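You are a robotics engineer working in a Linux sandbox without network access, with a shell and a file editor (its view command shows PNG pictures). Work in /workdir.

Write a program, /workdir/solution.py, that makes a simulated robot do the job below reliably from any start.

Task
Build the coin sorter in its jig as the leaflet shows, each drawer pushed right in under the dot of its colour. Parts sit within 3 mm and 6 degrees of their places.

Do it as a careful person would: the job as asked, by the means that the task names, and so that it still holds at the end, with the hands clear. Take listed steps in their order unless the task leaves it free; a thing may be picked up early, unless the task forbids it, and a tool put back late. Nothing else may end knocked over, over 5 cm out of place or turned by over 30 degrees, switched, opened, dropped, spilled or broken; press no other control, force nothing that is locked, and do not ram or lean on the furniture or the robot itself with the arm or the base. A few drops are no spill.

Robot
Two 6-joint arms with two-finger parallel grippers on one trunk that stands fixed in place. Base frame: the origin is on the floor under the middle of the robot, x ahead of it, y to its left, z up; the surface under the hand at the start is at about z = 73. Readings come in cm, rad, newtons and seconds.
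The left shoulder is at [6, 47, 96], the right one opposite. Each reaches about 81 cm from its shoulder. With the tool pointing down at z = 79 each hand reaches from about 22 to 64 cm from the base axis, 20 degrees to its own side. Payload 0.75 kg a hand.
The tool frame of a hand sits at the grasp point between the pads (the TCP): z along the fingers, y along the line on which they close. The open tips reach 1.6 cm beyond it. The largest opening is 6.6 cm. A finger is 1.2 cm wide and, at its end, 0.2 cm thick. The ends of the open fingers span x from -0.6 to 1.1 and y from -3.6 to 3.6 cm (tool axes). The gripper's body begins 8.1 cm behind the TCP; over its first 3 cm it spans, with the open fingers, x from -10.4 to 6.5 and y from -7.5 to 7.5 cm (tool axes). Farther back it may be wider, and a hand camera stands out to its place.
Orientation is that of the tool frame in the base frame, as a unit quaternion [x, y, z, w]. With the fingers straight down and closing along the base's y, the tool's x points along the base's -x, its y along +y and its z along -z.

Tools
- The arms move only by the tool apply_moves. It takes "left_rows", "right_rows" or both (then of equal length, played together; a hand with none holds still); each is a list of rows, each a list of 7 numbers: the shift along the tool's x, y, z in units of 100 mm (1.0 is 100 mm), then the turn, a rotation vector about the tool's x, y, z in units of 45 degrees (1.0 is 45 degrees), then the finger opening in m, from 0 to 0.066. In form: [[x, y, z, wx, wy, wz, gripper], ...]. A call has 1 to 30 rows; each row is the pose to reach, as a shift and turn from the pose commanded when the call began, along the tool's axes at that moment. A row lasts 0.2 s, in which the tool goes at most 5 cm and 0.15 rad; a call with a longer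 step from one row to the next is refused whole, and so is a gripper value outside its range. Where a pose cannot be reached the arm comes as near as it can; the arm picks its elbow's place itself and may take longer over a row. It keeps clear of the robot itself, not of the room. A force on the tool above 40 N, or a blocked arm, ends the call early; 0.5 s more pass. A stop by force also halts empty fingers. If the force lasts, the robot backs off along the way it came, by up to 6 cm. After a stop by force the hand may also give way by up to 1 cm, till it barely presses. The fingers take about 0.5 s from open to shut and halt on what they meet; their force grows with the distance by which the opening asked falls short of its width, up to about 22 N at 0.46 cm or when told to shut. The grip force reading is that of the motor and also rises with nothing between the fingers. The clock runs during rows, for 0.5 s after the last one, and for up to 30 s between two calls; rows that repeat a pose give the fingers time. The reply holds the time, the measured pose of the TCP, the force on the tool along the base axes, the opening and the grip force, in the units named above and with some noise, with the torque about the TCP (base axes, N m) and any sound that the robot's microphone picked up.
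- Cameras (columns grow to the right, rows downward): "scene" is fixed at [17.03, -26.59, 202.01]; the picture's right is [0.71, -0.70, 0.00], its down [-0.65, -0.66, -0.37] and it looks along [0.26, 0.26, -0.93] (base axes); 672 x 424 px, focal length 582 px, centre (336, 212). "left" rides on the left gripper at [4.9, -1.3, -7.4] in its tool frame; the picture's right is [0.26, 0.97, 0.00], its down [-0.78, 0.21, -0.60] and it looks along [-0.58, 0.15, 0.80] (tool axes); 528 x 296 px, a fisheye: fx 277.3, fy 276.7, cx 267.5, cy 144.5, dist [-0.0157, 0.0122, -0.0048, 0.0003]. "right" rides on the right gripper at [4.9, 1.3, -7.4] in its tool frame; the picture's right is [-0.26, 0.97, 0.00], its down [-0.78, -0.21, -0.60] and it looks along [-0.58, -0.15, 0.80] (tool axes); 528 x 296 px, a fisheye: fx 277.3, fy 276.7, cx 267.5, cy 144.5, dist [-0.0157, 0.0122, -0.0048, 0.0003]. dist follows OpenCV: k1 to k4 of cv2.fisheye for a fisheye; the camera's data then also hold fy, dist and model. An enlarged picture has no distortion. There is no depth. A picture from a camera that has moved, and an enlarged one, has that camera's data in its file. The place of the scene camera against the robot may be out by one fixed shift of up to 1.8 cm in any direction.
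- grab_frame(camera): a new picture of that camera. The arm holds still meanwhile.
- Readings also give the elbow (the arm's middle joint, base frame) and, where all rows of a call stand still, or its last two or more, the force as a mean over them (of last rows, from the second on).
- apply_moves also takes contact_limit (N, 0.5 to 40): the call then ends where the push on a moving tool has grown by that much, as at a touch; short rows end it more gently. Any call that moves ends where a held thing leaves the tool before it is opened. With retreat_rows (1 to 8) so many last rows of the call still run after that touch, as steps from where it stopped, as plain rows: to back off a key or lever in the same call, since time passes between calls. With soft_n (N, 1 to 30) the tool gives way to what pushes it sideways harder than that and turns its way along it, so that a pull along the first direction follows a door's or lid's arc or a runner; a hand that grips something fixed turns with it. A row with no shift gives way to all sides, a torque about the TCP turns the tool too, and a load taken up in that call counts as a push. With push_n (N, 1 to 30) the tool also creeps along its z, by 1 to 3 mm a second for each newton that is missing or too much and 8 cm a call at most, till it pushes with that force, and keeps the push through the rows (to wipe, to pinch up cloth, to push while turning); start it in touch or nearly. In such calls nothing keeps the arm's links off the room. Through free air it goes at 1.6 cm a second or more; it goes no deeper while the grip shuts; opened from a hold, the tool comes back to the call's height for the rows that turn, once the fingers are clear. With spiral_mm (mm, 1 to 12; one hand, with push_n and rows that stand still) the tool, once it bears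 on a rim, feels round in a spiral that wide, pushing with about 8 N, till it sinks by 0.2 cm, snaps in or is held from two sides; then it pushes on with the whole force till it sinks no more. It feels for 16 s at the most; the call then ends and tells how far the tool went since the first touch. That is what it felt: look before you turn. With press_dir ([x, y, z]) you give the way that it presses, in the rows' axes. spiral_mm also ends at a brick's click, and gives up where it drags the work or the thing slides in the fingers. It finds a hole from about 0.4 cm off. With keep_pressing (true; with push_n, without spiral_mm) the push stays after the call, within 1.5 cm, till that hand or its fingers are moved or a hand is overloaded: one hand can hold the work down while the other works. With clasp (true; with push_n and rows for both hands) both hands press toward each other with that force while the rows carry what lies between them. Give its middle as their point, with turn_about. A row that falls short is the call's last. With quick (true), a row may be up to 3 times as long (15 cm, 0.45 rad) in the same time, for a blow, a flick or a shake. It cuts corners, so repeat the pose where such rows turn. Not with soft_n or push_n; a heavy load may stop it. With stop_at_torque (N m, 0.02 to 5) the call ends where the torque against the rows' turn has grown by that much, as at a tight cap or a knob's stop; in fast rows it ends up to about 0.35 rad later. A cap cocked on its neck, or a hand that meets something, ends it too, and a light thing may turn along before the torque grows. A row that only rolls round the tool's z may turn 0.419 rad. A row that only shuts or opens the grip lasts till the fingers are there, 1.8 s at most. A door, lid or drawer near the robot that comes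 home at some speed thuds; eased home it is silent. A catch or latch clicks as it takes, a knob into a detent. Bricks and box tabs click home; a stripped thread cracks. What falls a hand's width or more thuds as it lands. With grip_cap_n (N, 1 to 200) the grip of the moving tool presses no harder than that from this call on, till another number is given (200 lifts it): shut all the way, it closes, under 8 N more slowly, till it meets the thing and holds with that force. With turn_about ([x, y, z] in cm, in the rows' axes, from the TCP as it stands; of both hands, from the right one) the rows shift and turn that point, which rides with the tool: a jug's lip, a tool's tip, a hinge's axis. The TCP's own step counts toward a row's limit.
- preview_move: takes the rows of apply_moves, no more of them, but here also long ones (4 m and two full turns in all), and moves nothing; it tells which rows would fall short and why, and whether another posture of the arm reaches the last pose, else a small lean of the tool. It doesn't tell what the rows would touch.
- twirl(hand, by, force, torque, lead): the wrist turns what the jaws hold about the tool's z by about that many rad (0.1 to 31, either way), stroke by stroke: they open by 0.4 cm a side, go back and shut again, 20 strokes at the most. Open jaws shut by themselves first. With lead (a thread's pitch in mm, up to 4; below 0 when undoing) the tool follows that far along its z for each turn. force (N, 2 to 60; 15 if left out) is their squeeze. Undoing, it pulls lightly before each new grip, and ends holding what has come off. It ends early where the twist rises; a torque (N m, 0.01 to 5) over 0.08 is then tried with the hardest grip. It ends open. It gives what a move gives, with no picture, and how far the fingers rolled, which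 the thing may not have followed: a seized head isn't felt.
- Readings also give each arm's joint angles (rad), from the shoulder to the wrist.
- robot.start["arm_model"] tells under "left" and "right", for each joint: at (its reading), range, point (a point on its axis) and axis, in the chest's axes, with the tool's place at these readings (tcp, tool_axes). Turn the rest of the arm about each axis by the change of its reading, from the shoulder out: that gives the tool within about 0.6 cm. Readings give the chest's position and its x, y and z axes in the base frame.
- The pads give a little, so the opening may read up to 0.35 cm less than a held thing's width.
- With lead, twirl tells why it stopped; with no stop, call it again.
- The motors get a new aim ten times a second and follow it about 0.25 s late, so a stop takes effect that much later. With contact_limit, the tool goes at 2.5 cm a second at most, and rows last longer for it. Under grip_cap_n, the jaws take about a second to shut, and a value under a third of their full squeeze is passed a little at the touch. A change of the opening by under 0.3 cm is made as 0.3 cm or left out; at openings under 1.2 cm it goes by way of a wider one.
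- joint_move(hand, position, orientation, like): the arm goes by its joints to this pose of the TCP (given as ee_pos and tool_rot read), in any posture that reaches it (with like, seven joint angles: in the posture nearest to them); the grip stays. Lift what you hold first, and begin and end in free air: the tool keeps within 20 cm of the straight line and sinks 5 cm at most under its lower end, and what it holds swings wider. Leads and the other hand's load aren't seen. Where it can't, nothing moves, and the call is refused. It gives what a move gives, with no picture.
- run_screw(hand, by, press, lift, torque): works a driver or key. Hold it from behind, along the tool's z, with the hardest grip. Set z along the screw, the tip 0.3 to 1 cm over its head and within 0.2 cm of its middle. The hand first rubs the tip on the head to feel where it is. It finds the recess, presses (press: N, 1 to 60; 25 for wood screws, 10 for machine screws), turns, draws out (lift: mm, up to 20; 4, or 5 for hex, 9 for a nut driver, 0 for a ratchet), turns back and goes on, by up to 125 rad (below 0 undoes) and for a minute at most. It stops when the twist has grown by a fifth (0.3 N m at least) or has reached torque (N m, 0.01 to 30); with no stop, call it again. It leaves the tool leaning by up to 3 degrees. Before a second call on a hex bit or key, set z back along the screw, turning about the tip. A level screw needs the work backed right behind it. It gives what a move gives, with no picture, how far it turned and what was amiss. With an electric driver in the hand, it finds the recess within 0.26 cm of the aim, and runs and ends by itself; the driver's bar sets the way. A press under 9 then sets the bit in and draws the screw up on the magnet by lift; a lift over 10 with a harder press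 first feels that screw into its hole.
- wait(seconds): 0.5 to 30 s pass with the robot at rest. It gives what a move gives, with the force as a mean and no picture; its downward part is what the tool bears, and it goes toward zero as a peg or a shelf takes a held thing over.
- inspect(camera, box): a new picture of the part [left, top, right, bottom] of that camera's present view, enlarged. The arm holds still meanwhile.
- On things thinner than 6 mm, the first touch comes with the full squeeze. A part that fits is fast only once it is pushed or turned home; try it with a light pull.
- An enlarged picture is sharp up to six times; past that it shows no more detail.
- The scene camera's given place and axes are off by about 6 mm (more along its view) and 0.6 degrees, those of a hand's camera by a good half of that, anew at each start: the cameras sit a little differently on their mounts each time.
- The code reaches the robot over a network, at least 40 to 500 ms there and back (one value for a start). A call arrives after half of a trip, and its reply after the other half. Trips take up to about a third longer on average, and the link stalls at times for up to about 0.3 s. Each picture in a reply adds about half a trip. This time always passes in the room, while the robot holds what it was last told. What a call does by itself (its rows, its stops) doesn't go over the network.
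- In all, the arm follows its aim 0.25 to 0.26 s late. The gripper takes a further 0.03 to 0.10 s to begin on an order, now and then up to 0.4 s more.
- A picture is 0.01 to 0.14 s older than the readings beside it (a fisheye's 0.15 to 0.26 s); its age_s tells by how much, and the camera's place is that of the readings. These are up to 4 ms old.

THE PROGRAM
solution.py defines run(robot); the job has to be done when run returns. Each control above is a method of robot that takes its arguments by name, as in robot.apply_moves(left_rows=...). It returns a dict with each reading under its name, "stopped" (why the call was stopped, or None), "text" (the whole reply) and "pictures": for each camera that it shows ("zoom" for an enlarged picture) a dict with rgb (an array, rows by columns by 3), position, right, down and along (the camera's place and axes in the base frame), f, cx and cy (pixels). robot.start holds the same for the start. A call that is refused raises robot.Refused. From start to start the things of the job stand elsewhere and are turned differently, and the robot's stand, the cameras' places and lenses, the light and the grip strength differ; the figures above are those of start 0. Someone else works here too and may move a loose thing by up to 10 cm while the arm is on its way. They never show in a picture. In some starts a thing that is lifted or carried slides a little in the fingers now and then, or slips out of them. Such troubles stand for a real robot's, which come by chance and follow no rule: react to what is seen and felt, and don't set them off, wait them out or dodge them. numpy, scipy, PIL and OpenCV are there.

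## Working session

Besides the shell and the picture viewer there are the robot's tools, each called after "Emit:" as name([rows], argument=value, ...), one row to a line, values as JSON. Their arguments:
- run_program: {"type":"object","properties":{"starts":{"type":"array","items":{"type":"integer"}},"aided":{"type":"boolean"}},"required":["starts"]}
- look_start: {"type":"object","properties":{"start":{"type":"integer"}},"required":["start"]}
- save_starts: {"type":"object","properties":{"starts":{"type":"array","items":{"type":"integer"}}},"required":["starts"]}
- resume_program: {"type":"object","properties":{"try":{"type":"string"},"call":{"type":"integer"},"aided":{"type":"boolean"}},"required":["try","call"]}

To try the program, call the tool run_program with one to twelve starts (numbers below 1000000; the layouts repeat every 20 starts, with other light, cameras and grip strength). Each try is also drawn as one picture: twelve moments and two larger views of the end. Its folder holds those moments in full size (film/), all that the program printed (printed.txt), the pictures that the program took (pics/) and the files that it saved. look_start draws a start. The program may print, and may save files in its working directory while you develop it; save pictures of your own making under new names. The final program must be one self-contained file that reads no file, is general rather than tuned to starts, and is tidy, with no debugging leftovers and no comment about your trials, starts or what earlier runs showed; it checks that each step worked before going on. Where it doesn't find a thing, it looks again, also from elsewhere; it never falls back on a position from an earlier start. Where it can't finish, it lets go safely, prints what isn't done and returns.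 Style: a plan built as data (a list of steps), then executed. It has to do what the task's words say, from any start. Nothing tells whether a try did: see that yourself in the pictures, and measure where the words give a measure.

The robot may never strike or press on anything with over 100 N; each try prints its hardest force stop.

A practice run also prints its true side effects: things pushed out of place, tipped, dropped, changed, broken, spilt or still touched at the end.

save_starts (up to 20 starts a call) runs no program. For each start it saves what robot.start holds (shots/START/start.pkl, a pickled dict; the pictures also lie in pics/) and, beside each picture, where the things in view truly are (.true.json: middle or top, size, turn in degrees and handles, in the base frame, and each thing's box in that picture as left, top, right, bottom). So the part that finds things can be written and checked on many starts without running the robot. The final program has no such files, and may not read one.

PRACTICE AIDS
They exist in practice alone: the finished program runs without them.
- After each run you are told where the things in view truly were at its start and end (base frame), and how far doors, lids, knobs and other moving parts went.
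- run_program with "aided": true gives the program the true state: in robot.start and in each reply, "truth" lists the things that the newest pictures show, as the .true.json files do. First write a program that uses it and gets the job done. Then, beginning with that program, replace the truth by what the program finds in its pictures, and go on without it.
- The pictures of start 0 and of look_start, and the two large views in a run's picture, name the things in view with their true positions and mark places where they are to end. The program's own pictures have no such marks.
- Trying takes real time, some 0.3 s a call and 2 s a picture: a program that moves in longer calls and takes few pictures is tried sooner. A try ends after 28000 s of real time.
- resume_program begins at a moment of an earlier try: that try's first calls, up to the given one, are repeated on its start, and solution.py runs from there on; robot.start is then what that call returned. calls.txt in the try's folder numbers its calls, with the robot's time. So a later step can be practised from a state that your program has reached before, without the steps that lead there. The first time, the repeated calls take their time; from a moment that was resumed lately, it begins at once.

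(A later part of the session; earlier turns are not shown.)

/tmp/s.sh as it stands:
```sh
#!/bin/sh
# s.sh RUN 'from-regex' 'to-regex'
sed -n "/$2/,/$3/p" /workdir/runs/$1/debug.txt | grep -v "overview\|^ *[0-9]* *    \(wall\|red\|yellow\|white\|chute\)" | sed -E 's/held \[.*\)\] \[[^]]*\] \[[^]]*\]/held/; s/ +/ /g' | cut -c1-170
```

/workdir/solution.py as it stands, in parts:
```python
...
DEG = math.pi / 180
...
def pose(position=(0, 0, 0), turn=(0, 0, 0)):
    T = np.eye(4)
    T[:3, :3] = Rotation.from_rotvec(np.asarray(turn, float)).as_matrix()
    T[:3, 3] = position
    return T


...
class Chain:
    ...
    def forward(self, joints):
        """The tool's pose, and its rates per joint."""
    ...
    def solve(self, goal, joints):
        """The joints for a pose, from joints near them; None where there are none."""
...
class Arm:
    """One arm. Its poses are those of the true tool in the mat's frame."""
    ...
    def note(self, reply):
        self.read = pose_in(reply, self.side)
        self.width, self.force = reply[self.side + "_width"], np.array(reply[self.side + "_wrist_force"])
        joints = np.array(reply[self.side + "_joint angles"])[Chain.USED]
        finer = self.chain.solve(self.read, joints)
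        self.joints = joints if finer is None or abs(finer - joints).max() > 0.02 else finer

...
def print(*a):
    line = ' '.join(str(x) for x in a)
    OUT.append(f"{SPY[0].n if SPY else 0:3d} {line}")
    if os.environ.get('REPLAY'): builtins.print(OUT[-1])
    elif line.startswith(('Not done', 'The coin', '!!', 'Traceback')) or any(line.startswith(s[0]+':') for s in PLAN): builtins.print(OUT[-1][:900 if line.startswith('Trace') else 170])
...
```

```bash
cd /workdir; grep -n -v "^ *[0-9]* *\(red\|yellow\|white\|chute\|wall\) \|^ *[0-9]*     [a-z ]* [0-9]* points" runs/022_start25/debug.txt | cut -c1-260 | sed -n 1,50p; echo; /tmp/s.sh 022_start75 "STEP stand wall 3" "Not done" | cut -c1-260
```

```text
1:  0 STEP find the kit
2:  5 overview left 590 points, 82% 391 points, 100% [0.88 0.91 0.95] 204.3
3:  7 overview left 488 points, 81% 294 points, 98% [0.84 0.87 0.91] 207.8
4:  9 calibrate left 131 points, 82% [-0.05  0.26 -0.57] [v1]
5: 13 overview right 654 points, 86% 327 points, 99% [0.99 1.03 1.13] 206.9
6: 15 overview right 558 points, 91% 193 points, 98% [0.99 1.04 1.15] 209.5
7: 17 calibrate right 142 points, 90% [-0.03 -0.44 -0.11] [v2]
46: 17 SURVEY [('chute', '[11.04 18.54  0.  ] [ 0.15 -0.08  0.1 ]'), ('red drawer', '[ -7.53 -17.5    0.  ] [-0.26  0.15 -0.03]'), ('yellow drawer', '[  5.41 -22.02   0.  ] [-0.12  0.   -0.02]'), ('white drawer', '[ -7.49 -26.55   0.02] [ 0.05 -0.33 -0.19]'), 
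47: 17 STEP stand wall 1 in its slot
49: 21 take wall left 0 613 points, 82% 264 points, 91% [ 0.07 -0.02 -0.17] [-0.04  0.12 -0.13] [v7]
50: 25 grip 0.4 [-0.12 -0.1  -0.  ] [ 0.02 -0.07  0.11]
51: 29 held [(711 points, 83%, 142 points, 98%)] [-0.   -0.18 -0.14] [0.15 0.08 0.06] 60 points, 82% slid [ 0.03 -0.   -0.02] [-0.   -0.16  0.51] at [-11.08   2.18   7.23] [  0.29   0.12 -89.59] [v8]
52: 34 taker 759 points, 95% 203 points, 83% [-0.03  0.08 -0.01] [-0.11  0.14 -0.25] 89 points, 85% [-0.15 -0.12 -0.24] [-0.59 -0.55 -0.45] [v9]
53: 38 grip 0.4 [0.06 0.05 0.16] [ 0.32 -0.19 -0.22]
54: 43 stand wall 1 in its slot: the right arm has no clear way
55: 44 stand wall 1 in its slot: the right arm has no clear way
56: 45 stand wall 1 in its slot: the right arm has no clear way
57: 46 stand wall 1 in its slot: the right arm has no clear way
58: 48 held [(632 points, 81%, 112 points, 97%)] [ 0.02  0.09 -0.02] [-0.18  0.02 -0.15] 47 points, 73% slid [ 0.27 -0.03  0.2 ] [-0.67 -0.9  -0.13] at [-11.08   2.64   7.17] [ 0.14 -0.65 89.88] [v10]
59: 55 Not done: stand wall 1 in its slot; stand wall 2 in its slot; stand wall 3 in its slot; stand wall 4 in its slot; set the chute into the notches; push in the red drawer; push in the yellow drawer; push in the white drawer; clear the hands

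104 STEP stand wall 3 in its slot
108 take wall left 0 576 points, 82% 216 points, 80% [ 0.05 -0.04 -0. ] [-0.05 0.17 0. ] [v25]
112 grip 0.4 [-0.23 -0.08 0.02] [ 0.04 -0.11 -0.29]
116 held 48 points, 67% slid [ 0.27 0.05 -0.04] [-0.38 1.06 0.42] at [-10.91 4.79 7.43] [ 1.44 0.72 -89.89] [v26]
121 taker 676 points, 92% 228 points, 80% [-0. 0. 0.04] [-0.02 0.06 0.02] 87 points, 89% [-0.26 -0.13 -0.32] [-0.17 -0.45 -0.24] [v27]
124 grip 0.43 [ 0.16 -0. -0.02] [-0.08 0.16 0.19]
129 stand wall 3 in its slot: the right arm has no clear way
131 stand wall 3 in its slot: the right arm has no clear way
132 stand wall 3 in its slot: the right arm has no clear way
133 stand wall 3 in its slot: the right arm has no clear way
135 held 42 points, 74% slid [0.07 0.08 0.16] [ 0.27 0.24 -0.15] at [-11.08 0.13 10.06] [ 0.09 -0.2 89.42] [v28]
142 Not done: stand wall 3 in its slot; stand wall 4 in its slot; set the chute into the notches; push in the red drawer; push in the yellow drawer; push in the white dra
```

```bash
cd /workdir; /tmp/s.sh 022_start26 "STEP push in the white" "Not done" | cut -c1-260; echo; /tmp/s.sh 022_start28 "STEP push in the white" "Not done" | cut -c1-260;
```

```text
275 STEP push in the white drawer
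278 take white drawer right 1 215 points, 72% 178 points, 84% [ 0.03 0. -0. ] [-0.11 0.09 -0.11] [v53]
284 grip 4.96 [ 0.16 0.01 -0.01] [0.33 0.02 0.04]
287 held 185 points, 83% slid [ 0.04 -0.04 0.05] [-0.16 -0.61 0.32] at [-12.34 4.82 2.94] [-0.88 2.45 7.58] [v54]
292 hover [-5.33 0.26 0.58] [-0.24 3.03 8.01] [ 2.4 2.1 -4. ]
293 stage -4.3 [-4.22 0.26 1. ] [0.28 3.01 7.75] [ -5.2 -11.5 2.6]
294 stage -4.25 [-4.06 -0.24 0.42] [-0.34 2.76 7.96] [0.5 4. 0.6]
295 stage -3.45 [-3.22 -0.21 0.85] [0.26 2.95 5.88] [ -6.2 -11.5 1.6]
296 stage -2.9 [-2.71 -0. 0.87] [0.28 2.75 1.94] [ -5.8 -13.6 3.4]
297 stage -2.4 [-2.34 0.13 0.79] [0.98 2.78 0.15] [ -6.6 -13.9 3.5]
298 stage -1.4 [-1.57 0.24 0.58] [ 0.84 3.14 -0.01] [-10. -15. 3.9]
299 stage 0 [-0.77 0.35 -0.05] [0.36 3.77 0.06] [-13.8 -18.2 2.1]
299 RESULT drawer 0 -0.7669558195026234
303 held 336 points, 67% slid [ 0.04 -0. 0.66] [ 0.72 -14.57 -1.06] at [-11.84 5.93 2.52] [ 1.08 -10.8 -0.92] [v55] [v56]
304 hover [-5.36 0.32 0.47] [-0.12 3.28 7.91] [ 2. 3.5 -3.7]
305 stage -4.3 [-4.14 0.56 1.32] [0.18 2.65 8.15] [ -7.4 -13.6 0.9]
306 stage -4.25 [-4.05 -0.21 0.52] [-0.3 2.9 7.73] [ 6.4 12.2 -4.6]
307 stage -3.45 [-3.12 -0.18 1.05] [-0.06 2.82 5.82] [ -7.8 -13.5 1.4]
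308 stage -2.9 [-2.65 0.2 0.99] [0.55 2.68 1.9 ] [ -7.5 -16.6 1. ]
309 stage -2.4 [-2.16 0.23 0.89] [ 0.45 2.47 -0.1 ] [ -8.5 -15.9 1.4]
309 push in the white drawer: the right arm can't reach that far
313 held 183 points, 71% slid [ 0.1 -0.02 -0.11] [-0.44 -1.25 0.07] at [-12.35 5.28 3.11] [-0.36 1.7 7.96] [v57]
315 hover [-5.27 0.26 0.57] [-0.15 3.13 7.94] [ -6.3 -12.3 1.6]
316 stage -4.3 [-4.21 0.24 0.55] [-0.25 2.98 7.94] [ -5.8 -12. 0.8]
317 stage -4.25 [-4.06 -0.25 -0. ] [-0.75 2.87 8. ] [ 7.2 17.7 -2.9]
318 stage -3.45 [-3.51 -0.18 0.19] [-0.27 3.4 6.04] [ -8.3 -14. 1.7]
319 stage -2.9 [-2.76 -0.08 0.29] [0.18 2.91 2.06] [ -8.4 -16.4 2. ]
320 stage -2.4 [-2.33 0.05 0.07] [-0.18 2.96 0.13] [ -7.7 -15.6 1.3]
320 push in the white drawer: the right arm can't reach that far
324 held 184 points, 67% slid [0.15 0.01 0.36] [ 0.04 -9.84 0.35] at [-12.21 5.2 3.48] [ 0.35 -7.26 7.99] [v58]
326 hover [-5.27 0.29 0.67] [-0.38 2.99 7.94] [ -7.2 -16.1 1.5]
327 stage -4.3 [-4.25 0.28 0.44] [-0.25 3.09 8. ] [ -9.5 -15.4 1. ]
328 stage -4.25 [-4.22 -0.3 -0.13] [-0.99 3.33 8.17] [ 9.6 18.1 -2.7]
329 stage -3.45 [-3.46 -0.21 0.23] [-0.49 3.25 6.34] [-10.1 -14.6 1.5]
329 push in the white drawer: the right arm can't reach that far
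333 held 182 points, 66% slid [0.14 0.06 0.22] [ 0.11 -5.78 0.66] at [-12.33 5.4 4.01] [ 0.72 -2.64 8.2 ] [v59]
333 push in the white drawer: the right arm can't reach that far
336 held 192 points, 69% slid [-0.04 0.04 0.02] [0.29 0.06 0.4 ] at [-14.62 5.09 8.98] [ 0.72 -2.6 8.99] [v60]
336 clear the hands: there is no free place for the white drawer
337 Not done: push in the white drawer; clear the hands

243 STEP push in the white drawer
246 take white drawer right 1 231 points, 79% 190 points, 90% [-0.09 0.03 0.06] [-0.15 -0.03 0.03] [v51]
250 grip 4.95 [ 0.14 -0.06 0.11] [-0.42 0.27 0.04]
253 held 180 points, 87% slid [ 0.09 -0.07 0.04] [ 0.01 -0.31 0.33] at [-12.19 4.87 2.76] [-0.92 2.68 8.22] [v52]
257 hover [-5.28 0.36 0.59] [-0.4 3.26 7.93] [-0.3 -1. -2.9]
258 stage -4.3 [-4.09 0.43 1.15] [0.12 2.51 7.65] [-2.9 -4.8 3.3]
259 stage -4.25 [-4.02 -0.11 0.58] [-0.51 2.64 8.2 ] [ 3.4 8.5 -3.6]
260 stage -3.45 [-3.2 -0.08 0.97] [0.05 2.58 5.9 ] [-4.6 -9.7 2.3]
261 stage -2.9 [-2.61 0.13 0.92] [0.46 2.46 1.99] [ -4.4 -12.7 1.2]
262 stage -2.4 [-2.26 0.28 0.73] [ 0.67 2.57 -0.05] [ -5.1 -12.8 3.7]
263 stage -1.4 [-1.67 0.34 0.61] [0.19 2.76 0.05] [ -9.4 -16.2 4.3]
264 stage 0 [-0.85 0.38 -0.11] [-0.21 3.24 0.32] [-12.8 -15.4 2.4]
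264 RESULT drawer 0 -0.8527973179091224
268 held 303 points, 60% slid [0.03 0.02 0.65] [ 1.13 -14.85 -0.9 ] at [-11.87 6.28 2.3 ] [ 0.75 -11.62 -0.35] [v53] [v54]
273 hover [-5.38 0.37 0.28] [-0.3 3.03 8.27] [ 1.6 3.4 -3.9]
274 stage -4.3 [-4.17 0.3 0.98] [0.02 2.61 7.82] [ -5.9 -11.7 2.4]
275 stage -4.25 [-4.22 -0.31 0.28] [-0.47 3.09 7.85] [ 5.1 13. -4.1]
276 stage -3.45 [-3.31 -0.22 0.8 ] [-0.18 3. 5.92] [ -7.3 -11.6 1.5]
277 stage -2.9 [-2.76 -0.05 0.75] [0.25 2.74 2.16] [ -7. -13.5 1.8]
277 push in the white drawer: the right arm can't reach that far
281 held 174 points, 73% slid [ 0.13 -0.12 -0.01] [-1.1 -3.4 -0.45] at [-12.15 5.14 3.24] [-0.75 -0.6 7.7 ] [v55]
283 hover [-5.31 0.26 0.44] [-0.29 3.21 7.95] [ 0.2 -0.5 1.7]
284 stage -4.3 [-4.17 0.06 0.6 ] [-0.39 3.15 7.74] [-5.7 -9.7 0.9]
285 stage -4.25 [-4.14 -0.37 0.09] [-0.83 3. 7.9 ] [ 7.4 15.3 -3. ]
286 stage -3.45 [-3.42 -0.28 0.52] [-0.33 2.99 6.24] [ -7.1 -12. 1. ]
287 stage -2.9 [-2.83 -0.13 0.33] [-0.07 2.91 2.23] [ -6. -13.4 2.4]
287 push in the white drawer: the right arm can't reach that far
291 held 161 points, 62% slid [0.07 0.01 0.19] [ 0.25 -4.22 0.35] at [-12.29 5.22 3.24] [ 0.85 -1.22 8.08] [v56]
293 hover [-5.37 0.27 0.65] [-0.28 2.93 7.96] [1.5 1.9 3. ]
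294 stage -4.3 [-4.35 0.3 0.61] [-0.06 2.96 7.85] [ -7.4 -13.2 1.4]
295 stage -4.25 [-4.29 -0.2 0.01] [-0.79 3.18 7.99] [ 6. 14.6 -2.3]
296 stage -3.45 [-3.32 -0.27 0.31] [-0.29 3.08 5.99] [ -7.4 -14.1 1.4]
296 push in the white drawer: the right arm can't reach that far
300 held 137 points, 55% slid [0.07 0.07 0. ] [ 0.67 -2.69 0.76] at [-12.3 5.33 3.29] [0.97 0.46 8.67] [v57]
302 hover [-5.32 0.3 0.57] [-0.43 3.09 8.22] [ 5.6 12.1 -1.4]
303 stage -4.3 [-4.33 0.24 0.62] [-0.04 3. 7.78] [ -7.5 -13.8 1.2]
304 stage -4.25 [-4.4 -0.36 -0.18] [-0.57 3.45 8.05] [ 5.7 11.2 -2.8]
305 stage -3.45 [-3.47 -0.24 0.41] [-0.25 3.2 6.2 ] [ -7.9 -13.1 1.3]
305 push in the white drawer: the right arm can't reach that far
308 held 146 points, 55% slid [0.03 0.05 0.2 ] [-0.13 -3.54 0.61] at [-14.6 5. 2.1] [-0.51 -0.11 6.56] [v58]
308 clear the hands: there is no free place for the white drawer
308 clear the hands: the right arm has no clear way
308 Not done: push in the white drawer; clear the hands
```

```bash
cd /workdir; /tmp/s.sh 022_start29 "STEP push in the red" "Not done" | cut -c1-260
```

```text
174 STEP push in the red drawer
177 take red drawer right 0 513 points, 67% 212 points, 97% [ 0.03 0.03 -0.11] [-0.03 0.03 -0.01] [v41]
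182 grip 4.94 [ 0.01 -0.03 0.1 ] [-0.07 0.26 0.05]
185 held 187 points, 82% slid [ 0.2 -0.05 0.01] [ 0.19 -0.33 0.15] at [-12.17 -6.68 3.55] [0.06 2.36 7.92] [v42]
189 hover [-5.25 0.29 0.58] [-0.27 3.04 7.92] [ 1.7 1.9 -4.4]
190 stage -4.3 [-4.05 0.65 1.3 ] [0.45 2.4 7.97] [-4.7 -6.4 2.7]
191 stage -4.25 [-3.77 -0.11 0.95] [-0.16 2.42 7.6 ] [1.5 4. 1.5]
192 stage -3.45 [-3.04 0.02 1.08] [0.38 2.72 5.72] [-3.3 -6.8 2.4]
193 stage -2.9 [-2.45 0.32 1.07] [0.78 2.3 1.43] [-2.1 -3.3 2.6]
194 stage -2.4 [-2.14 0.35 0.98] [0.73 2.39 0.05] [-4.7 -9.8 2.2]
195 stage -1.4 [-1.52 0.36 0.6 ] [ 0.47 2.8 -0.18] [-11.3 -11.1 3.5]
196 stage 0 [-0.35 0.33 0.36] [ 0.06 2.97 -0.09] [-10.5 -10.3 3. ]
197 POOR LOOK 207 points, 42% 240 points, 91%
197 POOR LOOK 154 points, 32% 98 points, 40%
197 held 155 points, 70% slid [ 0.06 -0.02 0.49] [ -0.1 -13.23 -0.47] at [-5.26 -5.49 2.86] [ -0.06 -10.26 -0.57] [v43]
197 RESULT drawer 0 -0.3211323728651245
203 front 478 points, 72% 83 points, 35% [-5.19 -0.08 -0. ] [ 0.03 0.01 -0.36] [v44]
203 push in the red drawer: the red drawer is not to be seen in its bay
217 SURVEY [('red drawer', None), ('yellow drawer', '[ 5.46 -21.99 0.03] [-0.25 -0.07 0.23]'), ('white drawer', '[ -7.49 -26.52 0.06] [ 0.09 -0.39 -0.07]')] [v45] [v46] [
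217 push in the red drawer: the red drawer is not to be seen
229 SURVEY [('red drawer', None), ('yellow drawer', '[ 5.47 -21.99 0.05] [-0.24 -0.14 0.36]'), ('white drawer', '[ -7.49 -26.52 0.07] [ 0.14 -0.45 -0.08]')] [v49] [v50] [
229 push in the red drawer: the red drawer is not to be seen
241 SURVEY [('red drawer', None), ('yellow drawer', '[ 5.47 -21.98 0.06] [-0.31 -0.21 0.22]'), ('white drawer', '[ -7.49 -26.52 0.08] [ 0.16 -0.45 -0.09]')] [v53] [v54] [
241 push in the red drawer: the red drawer is not to be seen
242 Not done: push in the red drawer; push in the yellow drawer; push in the white drawer; clear the hands
```

```bash
cd /workdir; sed -n '/def start_drawer/,/def push_home/p' dev/bak020/p5_steps.py; /tmp/s.sh 021_start23 "STEP push in the red" "The coin" | cut -c1-220; diff dev/bak020/p3_arm.py dev/p3_arm.py
```

```text
    def start_drawer(self, arm, bay):
        """Brings one rear corner into the bay, slides the other off the wall's edge, and straightens the drawer."""
        side, helped = -self.side(arm), False

        def at(ahead, across, height, yaw):
            rear = bay @ pose((ahead, side * across, height), Z * side * yaw * DEG)
            return rear @ pose(turn=Y * 3 * DEG) @ pose(-X * 4) @ inv(arm.hold)

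        def ahead():
            return carry(inv(bay) @ arm.tool @ arm.hold, X * 4)[0]

        def push(ahead, across):
            return bay[:3, :3] @ (ahead, side * across, 0)

        def tell(tag): print("     ", tag, P(inv(bay) @ arm.tool @ arm.hold @ pose(X * 4)), arm.force)  #D
        self.travel(arm, at(-7.5, 0, 1.2, 8))
        for attempt in range(4):
            self.see_held(arm, (0, 0, 2), 20, helped)
            arm.settle(at(-5.3, 0.3, 0.6, 8), carry(arm.hold, X * 4))
            tell("hover")  #D
            arm.move(at(-4.1, 0.3, 0.5, 8), push=push(2, 0), rows=3)
            tell("touch")  #D
            arm.move(at(-3.8, -0.1, 0.5, 8), push=push(2, -2), rows=6)
            tell("swept")  #D
            arm.move(at(-3.0, 0, 0.3, 2), push=push(1, 0), rows=5)
            tell("turned")  #D
            if ahead() > -3.5:
                arm.move(at(-2.5, 0, 0.1, 0), rows=3)
                tell("lowered")  #D
                arm.move(at(-1.4, 0, 0.05, 0), push=push(2, 0), rows=3)
                tell("under")  #D
            if ahead() > -1.8:
                arm.move(at(0, 0, 0.05, 0), push=push(2, 0), rows=3)
                tell("in")  #D
                self.see_held(arm, (0, 0, 2), 20)
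            print("RESULT drawer", attempt, ahead())  #D
            if ahead() > -0.6:
                return self.let_go(arm, WIDEST, 6)
            arm.move(at(-6.5, 0, 0.6, 0), pace=1)
            helped = helped or self.watch(self.other(arm), carry(bay, (-9, 0, 2)))
        raise Trouble(f"the {arm.held.name} does not go into its bay")

    def push_home(self, drawer, bay):
208 STEP push in the red drawer
211 take red drawer right 0 546 points, 68% 212 points, 93% [ 0.02 0.02 -0.03] [-0.06 -0.07 -0.08] [v45]
215 grip 4.99 [0.12 0.05 0.13] [-0.18 0.2 0.23]
218 held 223 points, 87% slid [0.13 0.02 0.08] [ 0.46 -0.53 -0.26] at [-12.2 -6.48 3.42] [0.08 2.13 7.6 ] [v46]
222 hover [-5.32 0.24 0.5 ] [-0.16 2.94 8.12] [ 3.6 6. -4.9]
223 touch [-4.09 0.28 0.54] [-0.18 2.96 8.14] [-3.5 -5.6 3.7]
224 swept [-3.79 -0.28 0.25] [-0.23 3.06 7.95] [0.4 4.1 1.5]
225 turned [-3.08 -0.04 0.25] [-0.05 3. 1.9 ] [-2.9 -7. 3.9]
226 lowered [-2.65 -0.01 -0.03] [ 0.06 3.16 -0.22] [-3.7 -6.4 1.9]
227 under [-1.25 -0.1 0.15] [-0.1 2.93 -0.14] [-5.1 -5.6 2.5]
228 in [ 0.12 -0.09 0.16] [ 0.01 2.98 -0.07] [-5.1 -6.1 2.6]
229 held 204 points, 88% slid [-0.03 -0.02 -0.01] [ 0.39 0.08 -0.51] at [-4.92 -5.89 2.18] [ 0.45 2.99 -0.5 ] [v47]
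229 RESULT drawer 0 0.07691755340493645
235 front 505 points, 76% 159 points, 76% [-4. 0.03 -0. ] [0.01 0.03 0.66] [v48]
239 push [-3.7 0.17 0.71] [-8.5 -6.7 4.9]
240 push [-3.67 0.27 0.75] [-4.8 0.3 -1.7]
243 front 353 points, 83% 78 points, 60% [ 0.37 -0.16 0. ] [ 0. 0.02 -0.86] [v49]
243 STEP push in the yellow drawer
246 take yellow drawer right 2 333 points, 84% 261 points, 87% [0.02 0. 0.04] [-0.03 0.04 0.1 ] [v50]
250 grip 4.96 [0.06 0.13 0.09] [-0.24 0.3 -0.41]
253 held 215 points, 90% slid [0.04 0.02 0.03] [-0.22 -0.6 -1. ] at [-12.03 -0.72 3.78] [-0.48 1.5 6.61] [v51]
257 hover [-5.29 0.28 0.52] [-0.17 2.86 7.8 ] [ 4.3 8.2 -5.2]
258 touch [-3.97 0.23 0.99] [0.1 2.8 8.18] [-4.2 -7.2 2.2]
259 swept [-3.46 -0.28 0.92] [-0.06 2.67 7.98] [1. 3. 2.4]
260 turned [-2.92 0.05 0.74] [0.2 2.86 2.2 ] [-3.3 -9.5 2.3]
261 lowered [-2.56 0.11 0.45] [0.18 2.99 0.56] [ -4.9 -10.3 3.1]
262 under [-1.13 -0.13 0.26] [ 0. 2.76 -0.07] [-4.6 -8.9 2.9]
263 in [ 0.23 -0.04 0.27] [ 0.24 2.57 -0.42] [-4.8 -8.6 3.1]
264 held 169 points, 80% slid [-0.01 0.03 0.04] [0.18 0.12 0.1 ] at [-4.8 -0.02 2.27] [ 0.46 2.64 -0.33] [v52]
264 RESULT drawer 0 0.19416091785496992
270 front 545 points, 87% 188 points, 83% [-3.83 0.04 0.01] [0.01 0.01 0.18] [v53]
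274 push [-3.74 0.13 0.73] [-7.5 -7.8 4.1]
275 push [-3.69 0.24 0.84] [-4.2 -1.1 -0.6]
278 front 522 points, 90% 84 points, 66% [ 0.38 -0.1 0. ] [-0. -0. -0.64] [v54]
278 STEP push in the white drawer
281 take white drawer right 0 266 points, 89% 191 points, 85% [ 0.01 -0.01 0.02] [-0.09 0.02 0.03] [v55]
287 grip 4.96 [ 0.03 0.02 -0.08] [-0.07 0.07 -0.51]
290 held 207 points, 83% slid [-0.01 -0.03 0.01] [-0.62 -0.37 -0.02] at [-12.5 4.96 3.02] [-1.36 2.46 7.72] [v56]
292 hover [-5.34 0.34 0.58] [-0.15 3.02 8.1 ] [-3.3 -8.1 2.5]
293 touch [-3.89 0.25 0.62] [-0.25 3.03 8.1 ] [-4.4 -7.8 1.6]
294 swept [-3.47 -0.14 0.52] [-0.04 2.98 7.89] [ 1.2 4. -2.8]
295 turned [-2.96 0.13 0.3 ] [-0.27 3.21 2.32] [ -4.7 -10.4 2.5]
296 lowered [-2.62 0.2 0.05] [-0.13 3.39 0.16] [ -5.3 -10.8 2.5]
297 under [-1.19 -0.14 0.18] [ 0.32 2.85 -0.17] [ -5.8 -10.2 2.7]
298 in [ 0.22 -0.09 0.24] [0.38 2.59 0.03] [ -6.7 -11.1 3.1]
299 held 190 points, 77% slid [0.06 0.09 0.1 ] [ 0.76 -0.92 0.68] at [-4.74 5.8 2.32] [1.15 1.56 0.78] [v57]
299 RESULT drawer 0 0.2562140745902459
305 front 645 points, 84% 129 points, 63% [-3.83 -0.12 0. ] [0.02 0.01 0.02] [v58]
310 push [-3.74 0.05 0.73] [ -8.2 -10.9 4.8]
311 push [-3.74 0.06 0.75] [-4.8 -3. -1.3]
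314 front 547 points, 88% 93 points, 70% [ 0.38 -0.12 0. ] [-0. -0.01 -0.46] [v59]
314 STEP clear the hands
315 The coin sorter is built.
100a101
>         self.calibrated = False
163,164c164,165
<     def move(self, goal, pace=3.0, push=(0, 0, 0), rows=1):
<         """Goes straight to the goal, and leans on what it meets there with the force push."""
---
>     def move(self, goal, pace=3.0, push=None, rows=1):
>         """Goes straight to the goal: through free air, or leaning on what it meets with the force push."""
174c175
<     def follow(self, way, push=(0, 0, 0)):
---
>     def follow(self, way, push=None):
176c177,179
<         load = self.chain.forward(way[-1])[1][:3].T @ self.base[:3, :3].T @ push / self.STIFFNESS
---
>         load = np.zeros(6)
>         if push is not None:
>             load = self.chain.forward(way[-1])[1][:3].T @ self.base[:3, :3].T @ push / self.STIFFNESS
189a193,194
>         if push is None and self.force[2] > 8:
>             raise Trouble(f"the {self.side} hand came down on something")
```

```bash
cd /workdir; for s in 22 24 26 28; do echo == $s; /tmp/s.sh 022_start$s "STEP push in the red" "The coin" | grep -E "stage -2.4|stage -1.4|stage 0|RESULT|STEP|held|front" | cut -c1-200 | head -40; done
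```

```text
== 22
166 STEP push in the red drawer
175 held 214 points, 85% slid [-0.01 -0.02 -0.1 ] [-0.36 2.24 -0.94] at [-12.28 -6.32 3.63] [-0.51 4.61 7.06] [v42]
181 stage -2.4 [-2.36 0.17 0.07] [0.3 3.04 0.46] [-4.2 -8.3 3.8]
182 stage -1.4 [-1.29 0.16 0.1 ] [0.33 2.68 0.09] [-3.5 -7.5 2.4]
183 stage 0 [0.11 0.21 0.11] [0.22 3.08 0.15] [-4.6 -6.2 2.1]
184 held 230 points, 87% slid [0.06 0.02 0.09] [ 0.25 -0.45 0.66] at [-4.94 -5.66 2.01] [0.26 2.74 0.86] [v43]
184 RESULT drawer 0 0.05564159851990835
190 front 585 points, 80% 156 points, 79% [-3.9 0.14 -0. ] [0. 0.03 0.78] [v44]
200 front 437 points, 87% 71 points, 53% [ 0.36 -0.09 0. ] [-0. 0.02 -1.18] [v45]
200 STEP push in the yellow drawer
209 held 211 points, 87% slid [ 0.14 -0.01 -0.06] [-0.21 3.16 -0.85] at [-12.3 -0.5 3.81] [-0.72 5.86 7.35] [v47]
216 stage -2.4 [-2.45 0.1 0.05] [0.11 2.87 0.67] [-4.5 -9.2 1.8]
217 stage -1.4 [-1.26 0.03 0.05] [-0.11 3.09 0.19] [-4.5 -8.9 3. ]
218 stage 0 [ 0.06 -0.03 0.04] [-0.1 3.11 0.05] [-6. -9.1 2.4]
219 held 203 points, 86% slid [0.02 0.01 0.02] [ 0.14 0.22 -0.15] at [-4.95 -0.1 2.03] [-0. 3.14 -0.12] [v48]
219 RESULT drawer 0 0.0391077622791034
225 front 565 points, 84% 160 points, 82% [-3.92 -0.05 0.01] [-0.01 0. 0.44] [v49]
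233 front 515 points, 85% 78 points, 57% [ 0.37 -0.09 0. ] [-0. -0. -0.69] [v50]
233 STEP push in the white drawer
242 held 163 points, 80% slid [ 0.06 -0.06 -0.03] [-0.15 1.54 0.54] at [-12.59 5.16 3.12] [-0.91 4.51 8.74] [v52]
250 stage -2.4 [-2.48 0.11 -0.19] [0.19 3.23 0.26] [ -5.3 -12.2 2.5]
251 stage -1.4 [-1.39 -0.16 -0.25] [0. 3.24 0.03] [ -4.8 -10.9 3.9]
252 stage 0 [-0.02 -0.08 -0.26] [0.18 3.32 0.07] [ -6.2 -13.6 2.1]
253 held 150 points, 78% slid [ 0.1 -0.04 0.16] [ 0.18 -4.12 0.09] at [-4.91 5.65 1.88] [ 0.35 -0.93 0.26] [v53]
253 RESULT drawer 0 0.08874325159453367
261 front 696 points, 77% 110 points, 67% [-3.84 -0.1 0. ] [0. 0. 0.18] [v54]
269 front 629 points, 78% 90 points, 60% [ 0.37 -0.06 -0. ] [ 0.01 -0. 0.02] [v55]
269 STEP clear the hands
== 24
180 STEP push in the red drawer
193 held 214 points, 85% slid [0.16 0.1 0.06] [ 0.31 -0.38 0.02] at [-12.2 -6.13 2.98] [0.03 2.41 8.21] [v42]
200 stage -2.4 [-2.38 0.13 0.18] [-0.09 2.93 0.32] [-4.8 -9. 2. ]
201 stage -1.4 [-1.39 -0.06 0.1 ] [ 0.15 2.97 -0.08] [-5.2 -5.3 3.1]
202 stage 0 [ 0.15 -0.03 0.15] [ 0.04 2.93 -0.03] [-5.6 -7.9 2.4]
203 held 206 points, 85% slid [-0. 0.05 0. ] [ 0.31 -0.04 0.09] at [-4.87 -5.78 2.18] [0.42 2.86 0.13] [v43]
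203 RESULT drawer 0 0.12948709975242956
209 front 488 points, 77% 151 points, 77% [-3.9 0.12 -0. ] [ 0.01 -0. 0.18] [v44]
217 front 354 points, 77% 79 points, 55% [ 0.39 -0.13 0. ] [ 0. 0.01 -0.71] [v45]
217 STEP push in the yellow drawer
229 held 204 points, 85% slid [ 0.09 -0.01 0.03] [-0.01 -0.14 -0.41] at [-12.03 -0.68 3.3 ] [-0.64 2.45 7.26] [v47]
236 stage -2.4 [-2.33 0.18 0.31] [0.41 2.72 0.27] [ -5.1 -10.7 2.1]
237 stage -1.4 [-1.26 0.03 0.3 ] [0.45 2.77 0.03] [ -6.3 -10.1 2.1]
238 stage 0 [0.2 0.15 0.2 ] [0.72 2.95 0.1 ] [ -6.7 -11.4 1.4]
239 held 177 points, 79% slid [-0.03 -0.01 0.02] [ 0.29 0.03 -0.45] at [-4.86 0.1 2.24] [ 1.03 2.83 -0.35] [v48]
239 RESULT drawer 0 0.13287686364052087
245 front 524 points, 83% 184 points, 82% [-3.98 0.15 0. ] [0. 0.02 0.25] [v49]
257 front 489 points, 87% 97 points, 70% [ 0.38 -0.04 0. ] [-0. -0. -0.81] [v50]
257 STEP push in the white drawer
266 held 197 points, 89% slid [0.11 0.02 0.1 ] [-0.41 -1.79 -1.15] at [-12.48 5.18 2.8 ] [-1.29 1.26 6.7 ] [v52]
272 RESULT drawer 0 -4.725966662447142
276 held 232 points, 61% slid [-0.72 -0.13 -0.37] [-2. 16.92 -2.65] at [-11.48 5.15 2.98] [-2.99 19.31 5.16] [v53] [v54]
286 stage -2.4 [-2.47 0.01 0.04] [-0.29 2.94 0.36] [ -5. -12.5 4.8]
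287 stage -1.4 [-1.36 -0.13 0.03] [-0.56 2.87 0.02] [ -6.2 -10.7 4.8]
288 stage 0 [ 0.1 -0.21 0.03] [-0.64 3.01 -0.05] [ -6.1 -12.9 4.7]
289 held 191 points, 87% slid [ 0.11 0.1 -0.09] [ 0.8 -0.86 0.43] at [-4.81 5.64 1.99] [0.11 2.07 0.43] [v55]
289 RESULT drawer 1 0.18574051923068868
296 front 721 points, 83% 107 points, 61% [-3.8 -0.15 -0. ] [ 0. -0.01 0.09] [v56]
304 front 581 points, 80% 84 points, 60% [0.39 0.02 0. ] [ 0. -0. 0.02] [v57]
304 STEP clear the hands
== 26
187 STEP push in the red drawer
197 held 228 points, 87% slid [0.09 0.08 0.02] [ 0.26 -0.52 -0.67] at [-12.09 -6.53 3.52] [-0.16 2.17 6.91] [v42]
205 stage -2.4 [-2.49 -0.07 0.21] [ 0.08 3.36 -0.22] [-3.5 -7.6 3. ]
206 stage -1.4 [-1.43 -0.23 0.18] [-0.28 3.15 -0.23] [-5.6 -7.3 2.2]
207 stage 0 [ 0.03 -0.08 0.05] [-0.25 3.24 -0.21] [-4.8 -6.3 2.7]
208 held 220 points, 85% slid [0.07 0.07 0.01] [-0.01 -0.1 0.92] at [-4.94 -5.78 2.12] [-0.1 3.14 0.85] [v43]
208 RESULT drawer 0 0.05725514251542263
214 front 495 points, 76% 178 points, 79% [-4.15 0.12 -0. ] [-0. 0.01 0.41] [v44]
223 front 364 points, 78% 87 points, 58% [ 0.37 -0.14 0. ] [ 0. 0.04 -1.11] [v45]
223 STEP push in the yellow drawer
233 held 227 points, 86% slid [ 0.05 -0.12 -0.01] [-0.21 -0.54 -0.86] at [-12.01 -0.92 3.5 ] [-0.81 1.65 6.84] [v47]
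243 stage -2.4 [-2.21 0.02 0.58] [ 0.32 2.95 -0.18] [ -6.1 -10.2 1.7]
244 stage -1.4 [-1.68 0.2 0.41] [0.37 3.26 0.09] [-10.4 -12. 3. ]
245 stage 0 [-0.64 0.23 -0.04] [ 0.11 3.88 -0.09] [-12.9 -14.9 1.9]
245 RESULT drawer 0 -0.6376654093159737
249 held 403 points, 74% slid [-0.01 0.03 0.6 ] [ 1.19 -14. -0.71] at [-11.9 0.32 2.57] [ 0.98 -10.18 -1.01] [v48] [v49]
257 stage -2.4 [-2.31 -0.1 -0.05] [-0.07 3.28 0.28] [ -7.1 -12. 1.7]
258 stage -1.4 [-1.18 -0.12 -0.09] [-0.1 3.17 -0.05] [ -8.4 -13.2 1.2]
259 stage 0 [ 0.07 -0.09 -0.12] [-0.08 3.16 -0.02] [ -9.5 -13.1 1.9]
260 held 180 points, 69% slid [ 0.14 0.08 -0.02] [ 0.07 -1.11 0.68] at [-4.78 -0. 1.88] [-0.01 1.96 0.65] [v50]
260 RESULT drawer 1 0.22092625445185332
267 front 554 points, 85% 193 points, 85% [-3.78 0.04 0. ] [-0.01 0.03 0.49] [v51]
275 front 549 points, 91% 89 points, 71% [ 0.38 -0.02 0. ] [-0.01 -0. -0.62] [v52]
275 STEP push in the white drawer
287 held 185 points, 83% slid [ 0.04 -0.04 0.05] [-0.16 -0.61 0.32] at [-12.34 4.82 2.94] [-0.88 2.45 7.58] [v54]
297 stage -2.4 [-2.34 0.13 0.79] [0.98 2.78 0.15] [ -6.6 -13.9 3.5]
298 stage -1.4 [-1.57 0.24 0.58] [ 0.84 3.14 -0.01] [-10. -15. 3.9]
299 stage 0 [-0.77 0.35 -0.05] [0.36 3.77 0.06] [-13.8 -18.2 2.1]
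299 RESULT drawer 0 -0.7669558195026234
303 held 336 points, 67% slid [ 0.04 -0. 0.66] [ 0.72 -14.57 -1.06] at [-11.84 5.93 2.52] [ 1.08 -10.8 -0.92] [v55] [v56]
309 stage -2.4 [-2.16 0.23 0.89] [ 0.45 2.47 -0.1 ] [ -8.5 -15.9 1.4]
313 held 183 points, 71% slid [ 0.1 -0.02 -0.11] [-0.44 -1.25 0.07] at [-12.35 5.28 3.11] [-0.36 1.7 7.96] [v57]
320 stage -2.4 [-2.33 0.05 0.07] [-0.18 2.96 0.13] [ -7.7 -15.6 1.3]
324 held 184 points, 67% slid [0.15 0.01 0.36] [ 0.04 -9.84 0.35] at [-12.21 5.2 3.48] [ 0.35 -7.26 7.99] [v58]
333 held 182 points, 66% slid [0.14 0.06 0.22] [ 0.11 -5.78 0.66] at [-12.33 5.4 4.01] [ 0.72 -2.64 8.2 ] [v59]
336 held 192 points, 69% slid [-0.04 0.04 0.02] [0.29 0.06 0.4 ] at [-14.62 5.09 8.98] [ 0.72 -2.6 8.99] [v60]
== 28
169 STEP push in the red drawer
179 held 188 points, 82% slid [0.2 0. 0.15] [ 0.48 -0.51 0.16] at [-12.26 -6.2 3.54] [0.1 2.58 8.27] [v42]
189 stage -2.4 [-2.28 0.03 0.21] [-0.01 2.97 -0.12] [-3.8 -6.2 2.7]
190 stage -1.4 [-1.26 -0.07 0.2 ] [-0.04 3.03 -0.24] [-5. -5.9 2.1]
191 stage 0 [ 0.18 -0.06 0.23] [ 0.06 3.11 -0.3 ] [-4.3 -6.1 1.5]
192 held 181 points, 78% slid [-0.08 -0.08 0.05] [-0.04 0.1 -1.18] at [-4.91 -6.02 2.19] [-0.05 2.96 -1.28] [v43]
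192 RESULT drawer 0 0.08668921966682896
198 front 516 points, 74% 150 points, 77% [-3.96 -0.07 -0. ] [ 0.02 0.01 -0.18] [v44]
207 front 389 points, 83% 62 points, 50% [ 0.38 -0.18 0. ] [0.01 0.01 0.06] [v45]
207 STEP push in the yellow drawer
217 held 188 points, 88% slid [ 0.16 -0.1 0.04] [-0.11 -0.4 -0.74] at [-12.04 -0.8 3.66] [-0.32 1.46 7.56] [v47]
224 stage -2.4 [-2.27 0.19 0.3 ] [0.21 2.99 0.05] [-4.2 -9.9 2.4]
225 stage -1.4 [-1.28 0.14 0.32] [ 0.56 3.14 -0.04] [-5.3 -8.7 1.9]
226 stage 0 [0.12 0.06 0.2 ] [ 0.62 3.11 -0.34] [-4.8 -9. 2.2]
227 held 197 points, 84% slid [0.02 0.07 0.09] [ 0.12 0.05 -0.11] at [-4.88 0.02 2.14] [ 0.61 2.93 -0.44] [v48]
227 RESULT drawer 0 0.11032515513991425
233 front 519 points, 80% 169 points, 82% [-4.07 0.11 0. ] [-0. 0.03 -0.18] [v49]
243 front 491 points, 84% 90 points, 70% [0.38 0.03 0. ] [-0.01 -0.01 -1.17] [v50]
243 STEP push in the white drawer
253 held 180 points, 87% slid [ 0.09 -0.07 0.04] [ 0.01 -0.31 0.33] at [-12.19 4.87 2.76] [-0.92 2.68 8.22] [v52]
262 stage -2.4 [-2.26 0.28 0.73] [ 0.67 2.57 -0.05] [ -5.1 -12.8 3.7]
263 stage -1.4 [-1.67 0.34 0.61] [0.19 2.76 0.05] [ -9.4 -16.2 4.3]
264 stage 0 [-0.85 0.38 -0.11] [-0.21 3.24 0.32] [-12.8 -15.4 2.4]
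264 RESULT drawer 0 -0.8527973179091224
268 held 303 points, 60% slid [0.03 0.02 0.65] [ 1.13 -14.85 -0.9 ] at [-11.87 6.28 2.3 ] [ 0.75 -11.62 -0.35] [v53] [v54]
281 held 174 points, 73% slid [ 0.13 -0.12 -0.01] [-1.1 -3.4 -0.45] at [-12.15 5.14 3.24] [-0.75 -0.6 7.7 ] [v55]
291 held 161 points, 62% slid [0.07 0.01 0.19] [ 0.25 -4.22 0.35] at [-12.29 5.22 3.24] [ 0.85 -1.22 8.08] [v56]
300 held 137 points, 55% slid [0.07 0.07 0. ] [ 0.67 -2.69 0.76] at [-12.3 5.33 3.29] [0.97 0.46 8.67] [v57]
308 held 146 points, 55% slid [0.03 0.05 0.2 ] [-0.13 -3.54 0.61] at [-14.6 5. 2.1] [-0.51 -0.11 6.56] [v58]
```

```bash
cd /workdir; cat > /tmp/lead.py <<'E'
import sys, pickle, numpy as np
sys.path.insert(0,'/workdir')
import solution as S
from solution import *
np.set_printoptions(precision=1, suppress=True, linewidth=200)
def load(run):
    start, LOG = pickle.load(open(f'/workdir/runs/{run}/log.pkl','rb'))
    out = {}
    class R: pass
    R.start = start
    for side in ('left','right'):
        arm = Arm(R, side); cmd = arm.chain.forward(arm.joints+arm.lead)[0]; aim = arm.joints+arm.lead
        rows=[]
        for n,(name,kw,o) in enumerate(LOG,1):
            r = kw.get(side+'_rows')
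            if not r: continue
            js=[]
            for row in r:
                T = cmd @ pose(np.array(row[:3])*10, np.array(row[3:6])*45*DEG)
                a = arm.chain.solve(T, js[-1] if js else aim)
                js.append(a if a is not None else (js[-1] if js else aim))
            cmd = T; before = arm.joints.copy(); arm.note(o)
            js = np.array([aim]+js); aim = js[-1]
            rows.append((n, js, before, arm.joints.copy(), arm.read.copy(), cmd.copy(), arm.force.copy(), o[side+'_width']))
        out[side]=rows
    return out
if __name__=='__main__':
  for run in sys.argv[1:]:
    out = load(run)
    for side, rows in out.items():
        txt=[]
        for j in range(6):
            res={1:[], -1:[]}
            for n,js,b,a,read,cmd,f,w in rows:
                d = np.diff(js[:,j]); d=d[abs(d)>1e-4]
                if len(d)<2: continue
                s=np.sign(d[-1])
                if np.sign(d[-2])==s and (a[j]-b[j])*s>0.02 and (np.sign(d)==s).all(): res[int(s)].append((js[-1,j]-a[j])*1000)
            txt.append(' '.join(f"{np.median(res[s]):5.1f}±{np.std(res[s]):3.1f}" if res[s] else '   --    ' for s in (-1,1)))
        print(run[-7:], side[0], ' | '.join(txt))
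E
python3 /tmp/lead.py 022_start22 022_start24 022_start26 022_start28 022_start29 021_start20 021_start21 021_start23 021_start55
```

```text
(no output)
```

```bash
cd /workdir; sed -i 's/^np.set_printoptions(precision=1/from builtins import print\nnp.set_printoptions(precision=1/' /tmp/lead.py; python3 /tmp/lead.py 022_start22 022_start24 022_start26 022_start28 022_start29 021_start20 021_start21 021_start23 021_start55
```

```text
start22 l  -3.1±2.7   3.7±2.4 | -38.0±12.2   1.3±7.7 |   2.3±5.5  13.7±5.6 |  -5.6±9.1   2.2±7.7 |  -3.3±6.0   5.8±4.4 |  -4.2±7.4   7.2±9.7
start22 r  -2.0±4.1   2.8±1.8 | -37.7±10.4   4.2±3.8 |  -3.1±5.2   8.1±4.7 | -10.8±11.5  -2.0±5.5 |  -3.1±3.0   5.2±5.2 |   0.6±7.6   5.9±10.2
start24 l   0.2±5.6   5.3±2.2 | -45.2±12.7  -5.1±6.3 |  -7.7±8.2   6.9±5.8 |   3.9±6.2  21.4±13.6 |  -5.6±3.4   3.3±3.9 |  -8.3±12.5   0.7±8.8
start24 r  -1.4±3.6   2.7±2.2 | -34.1±12.2   4.6±4.6 | -11.2±6.0   8.9±5.9 | -11.0±8.2  -1.6±6.3 |  -3.4±4.6   2.4±3.8 |  -1.6±5.3   4.1±7.3
start26 l  -2.1±2.0   1.8±2.4 | -37.5±11.7   4.6±7.1 |  -4.3±7.7   7.8±6.7 |  -7.7±5.4   6.1±10.8 |  -2.0±4.6   3.5±4.2 |  -6.3±9.8   7.6±6.1
start26 r  -1.5±3.1   2.3±1.9 | -43.1±10.7   1.2±6.6 |  -3.2±8.5  11.4±8.2 |  -7.5±8.0  -6.4±7.9 |  -6.2±4.4  -0.2±6.3 |   3.5±5.1   6.5±5.6
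start28 l  -1.9±2.5   1.7±2.2 | -38.8±11.0   3.2±7.5 |  -1.5±7.7   8.3±5.6 |  -6.8±8.4   8.0±9.0 |  -4.9±3.5   2.5±4.2 |  -3.2±9.2   5.1±8.4
start28 r  -1.1±2.7   2.8±1.0 | -41.9±11.6   0.9±6.5 |  -3.5±8.6   9.3±6.6 |  -3.5±7.3   0.4±9.3 |  -3.8±5.0   1.9±6.1 |  -0.4±7.3   1.6±8.0
start29 l  -2.4±3.3   2.7±2.0 | -37.4±12.9   0.6±6.9 |  -1.9±7.0   6.4±5.6 |  -4.2±7.8   1.2±8.4 |  -3.5±5.2   1.6±4.7 |  -4.6±7.4   3.6±8.6
start29 r  -0.3±5.0   2.6±2.2 | -32.5±10.6   4.3±5.7 |  -6.5±5.7   5.7±4.9 |  -8.3±3.9  -6.4±7.7 |  -2.3±4.2   3.0±3.8 |   2.5±7.3   8.5±5.9
start20 l  -3.5±3.4   2.5±3.1 | -38.2±14.2   0.2±7.8 |  -2.9±8.5   9.4±6.8 |  -5.8±7.2   4.7±6.6 |  -0.5±4.9   2.8±3.4 |  -4.7±6.8   5.6±9.7
start20 r  -3.1±5.1   3.9±2.3 | -38.5±13.4   2.9±5.3 |  -4.6±4.8   6.0±7.8 |  -7.3±6.2  -0.2±9.1 |  -4.2±4.0   2.6±6.4 |  -1.0±7.9   7.1±6.6
start21 l  -2.9±3.0   2.4±1.6 | -40.0±13.0   2.9±6.9 |  -5.6±8.6   6.9±6.5 |  -3.7±6.9   4.3±8.7 |  -1.7±4.1   4.1±4.2 |  -4.3±7.7   5.4±7.9
start21 r  -2.5±1.9   2.2±1.8 | -36.2±11.7   2.0±6.8 |  -4.7±7.2   8.2±5.4 |  -7.5±8.5  -1.7±6.9 |  -4.1±3.7   0.4±5.2 |   0.8±7.7   7.6±9.1
start23 l  -2.4±2.7   0.8±1.8 | -41.8±10.8   4.6±6.6 |  -4.8±5.5   7.5±6.3 |  -7.6±7.0   3.4±5.8 |  -2.0±4.1   6.4±3.2 |  -4.4±6.5   6.3±6.7
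start23 r  -2.7±1.6   1.4±1.7 | -39.1±12.9   2.5±4.9 |  -5.7±4.7  10.6±5.4 |  -8.7±8.5  -0.4±8.0 |  -4.1±4.3   0.4±4.6 |   0.2±6.8   3.2±8.2
start55 l  -0.8±4.4   1.7±4.0 | -38.8±13.4   3.8±6.3 |  -4.6±7.7   6.7±7.6 |  -4.4±8.9   3.7±8.5 |  -3.9±4.9   5.2±5.1 |  -5.5±9.0   5.3±10.8
start55 r  -1.5±3.1   3.1±4.7 | -36.7±9.1   4.7±4.5 |  -5.1±4.9   8.9±4.7 |  -5.1±11.5   0.3±9.4 |  -3.0±3.6   4.7±5.0 |  -2.0±10.1   5.0±10.0
```

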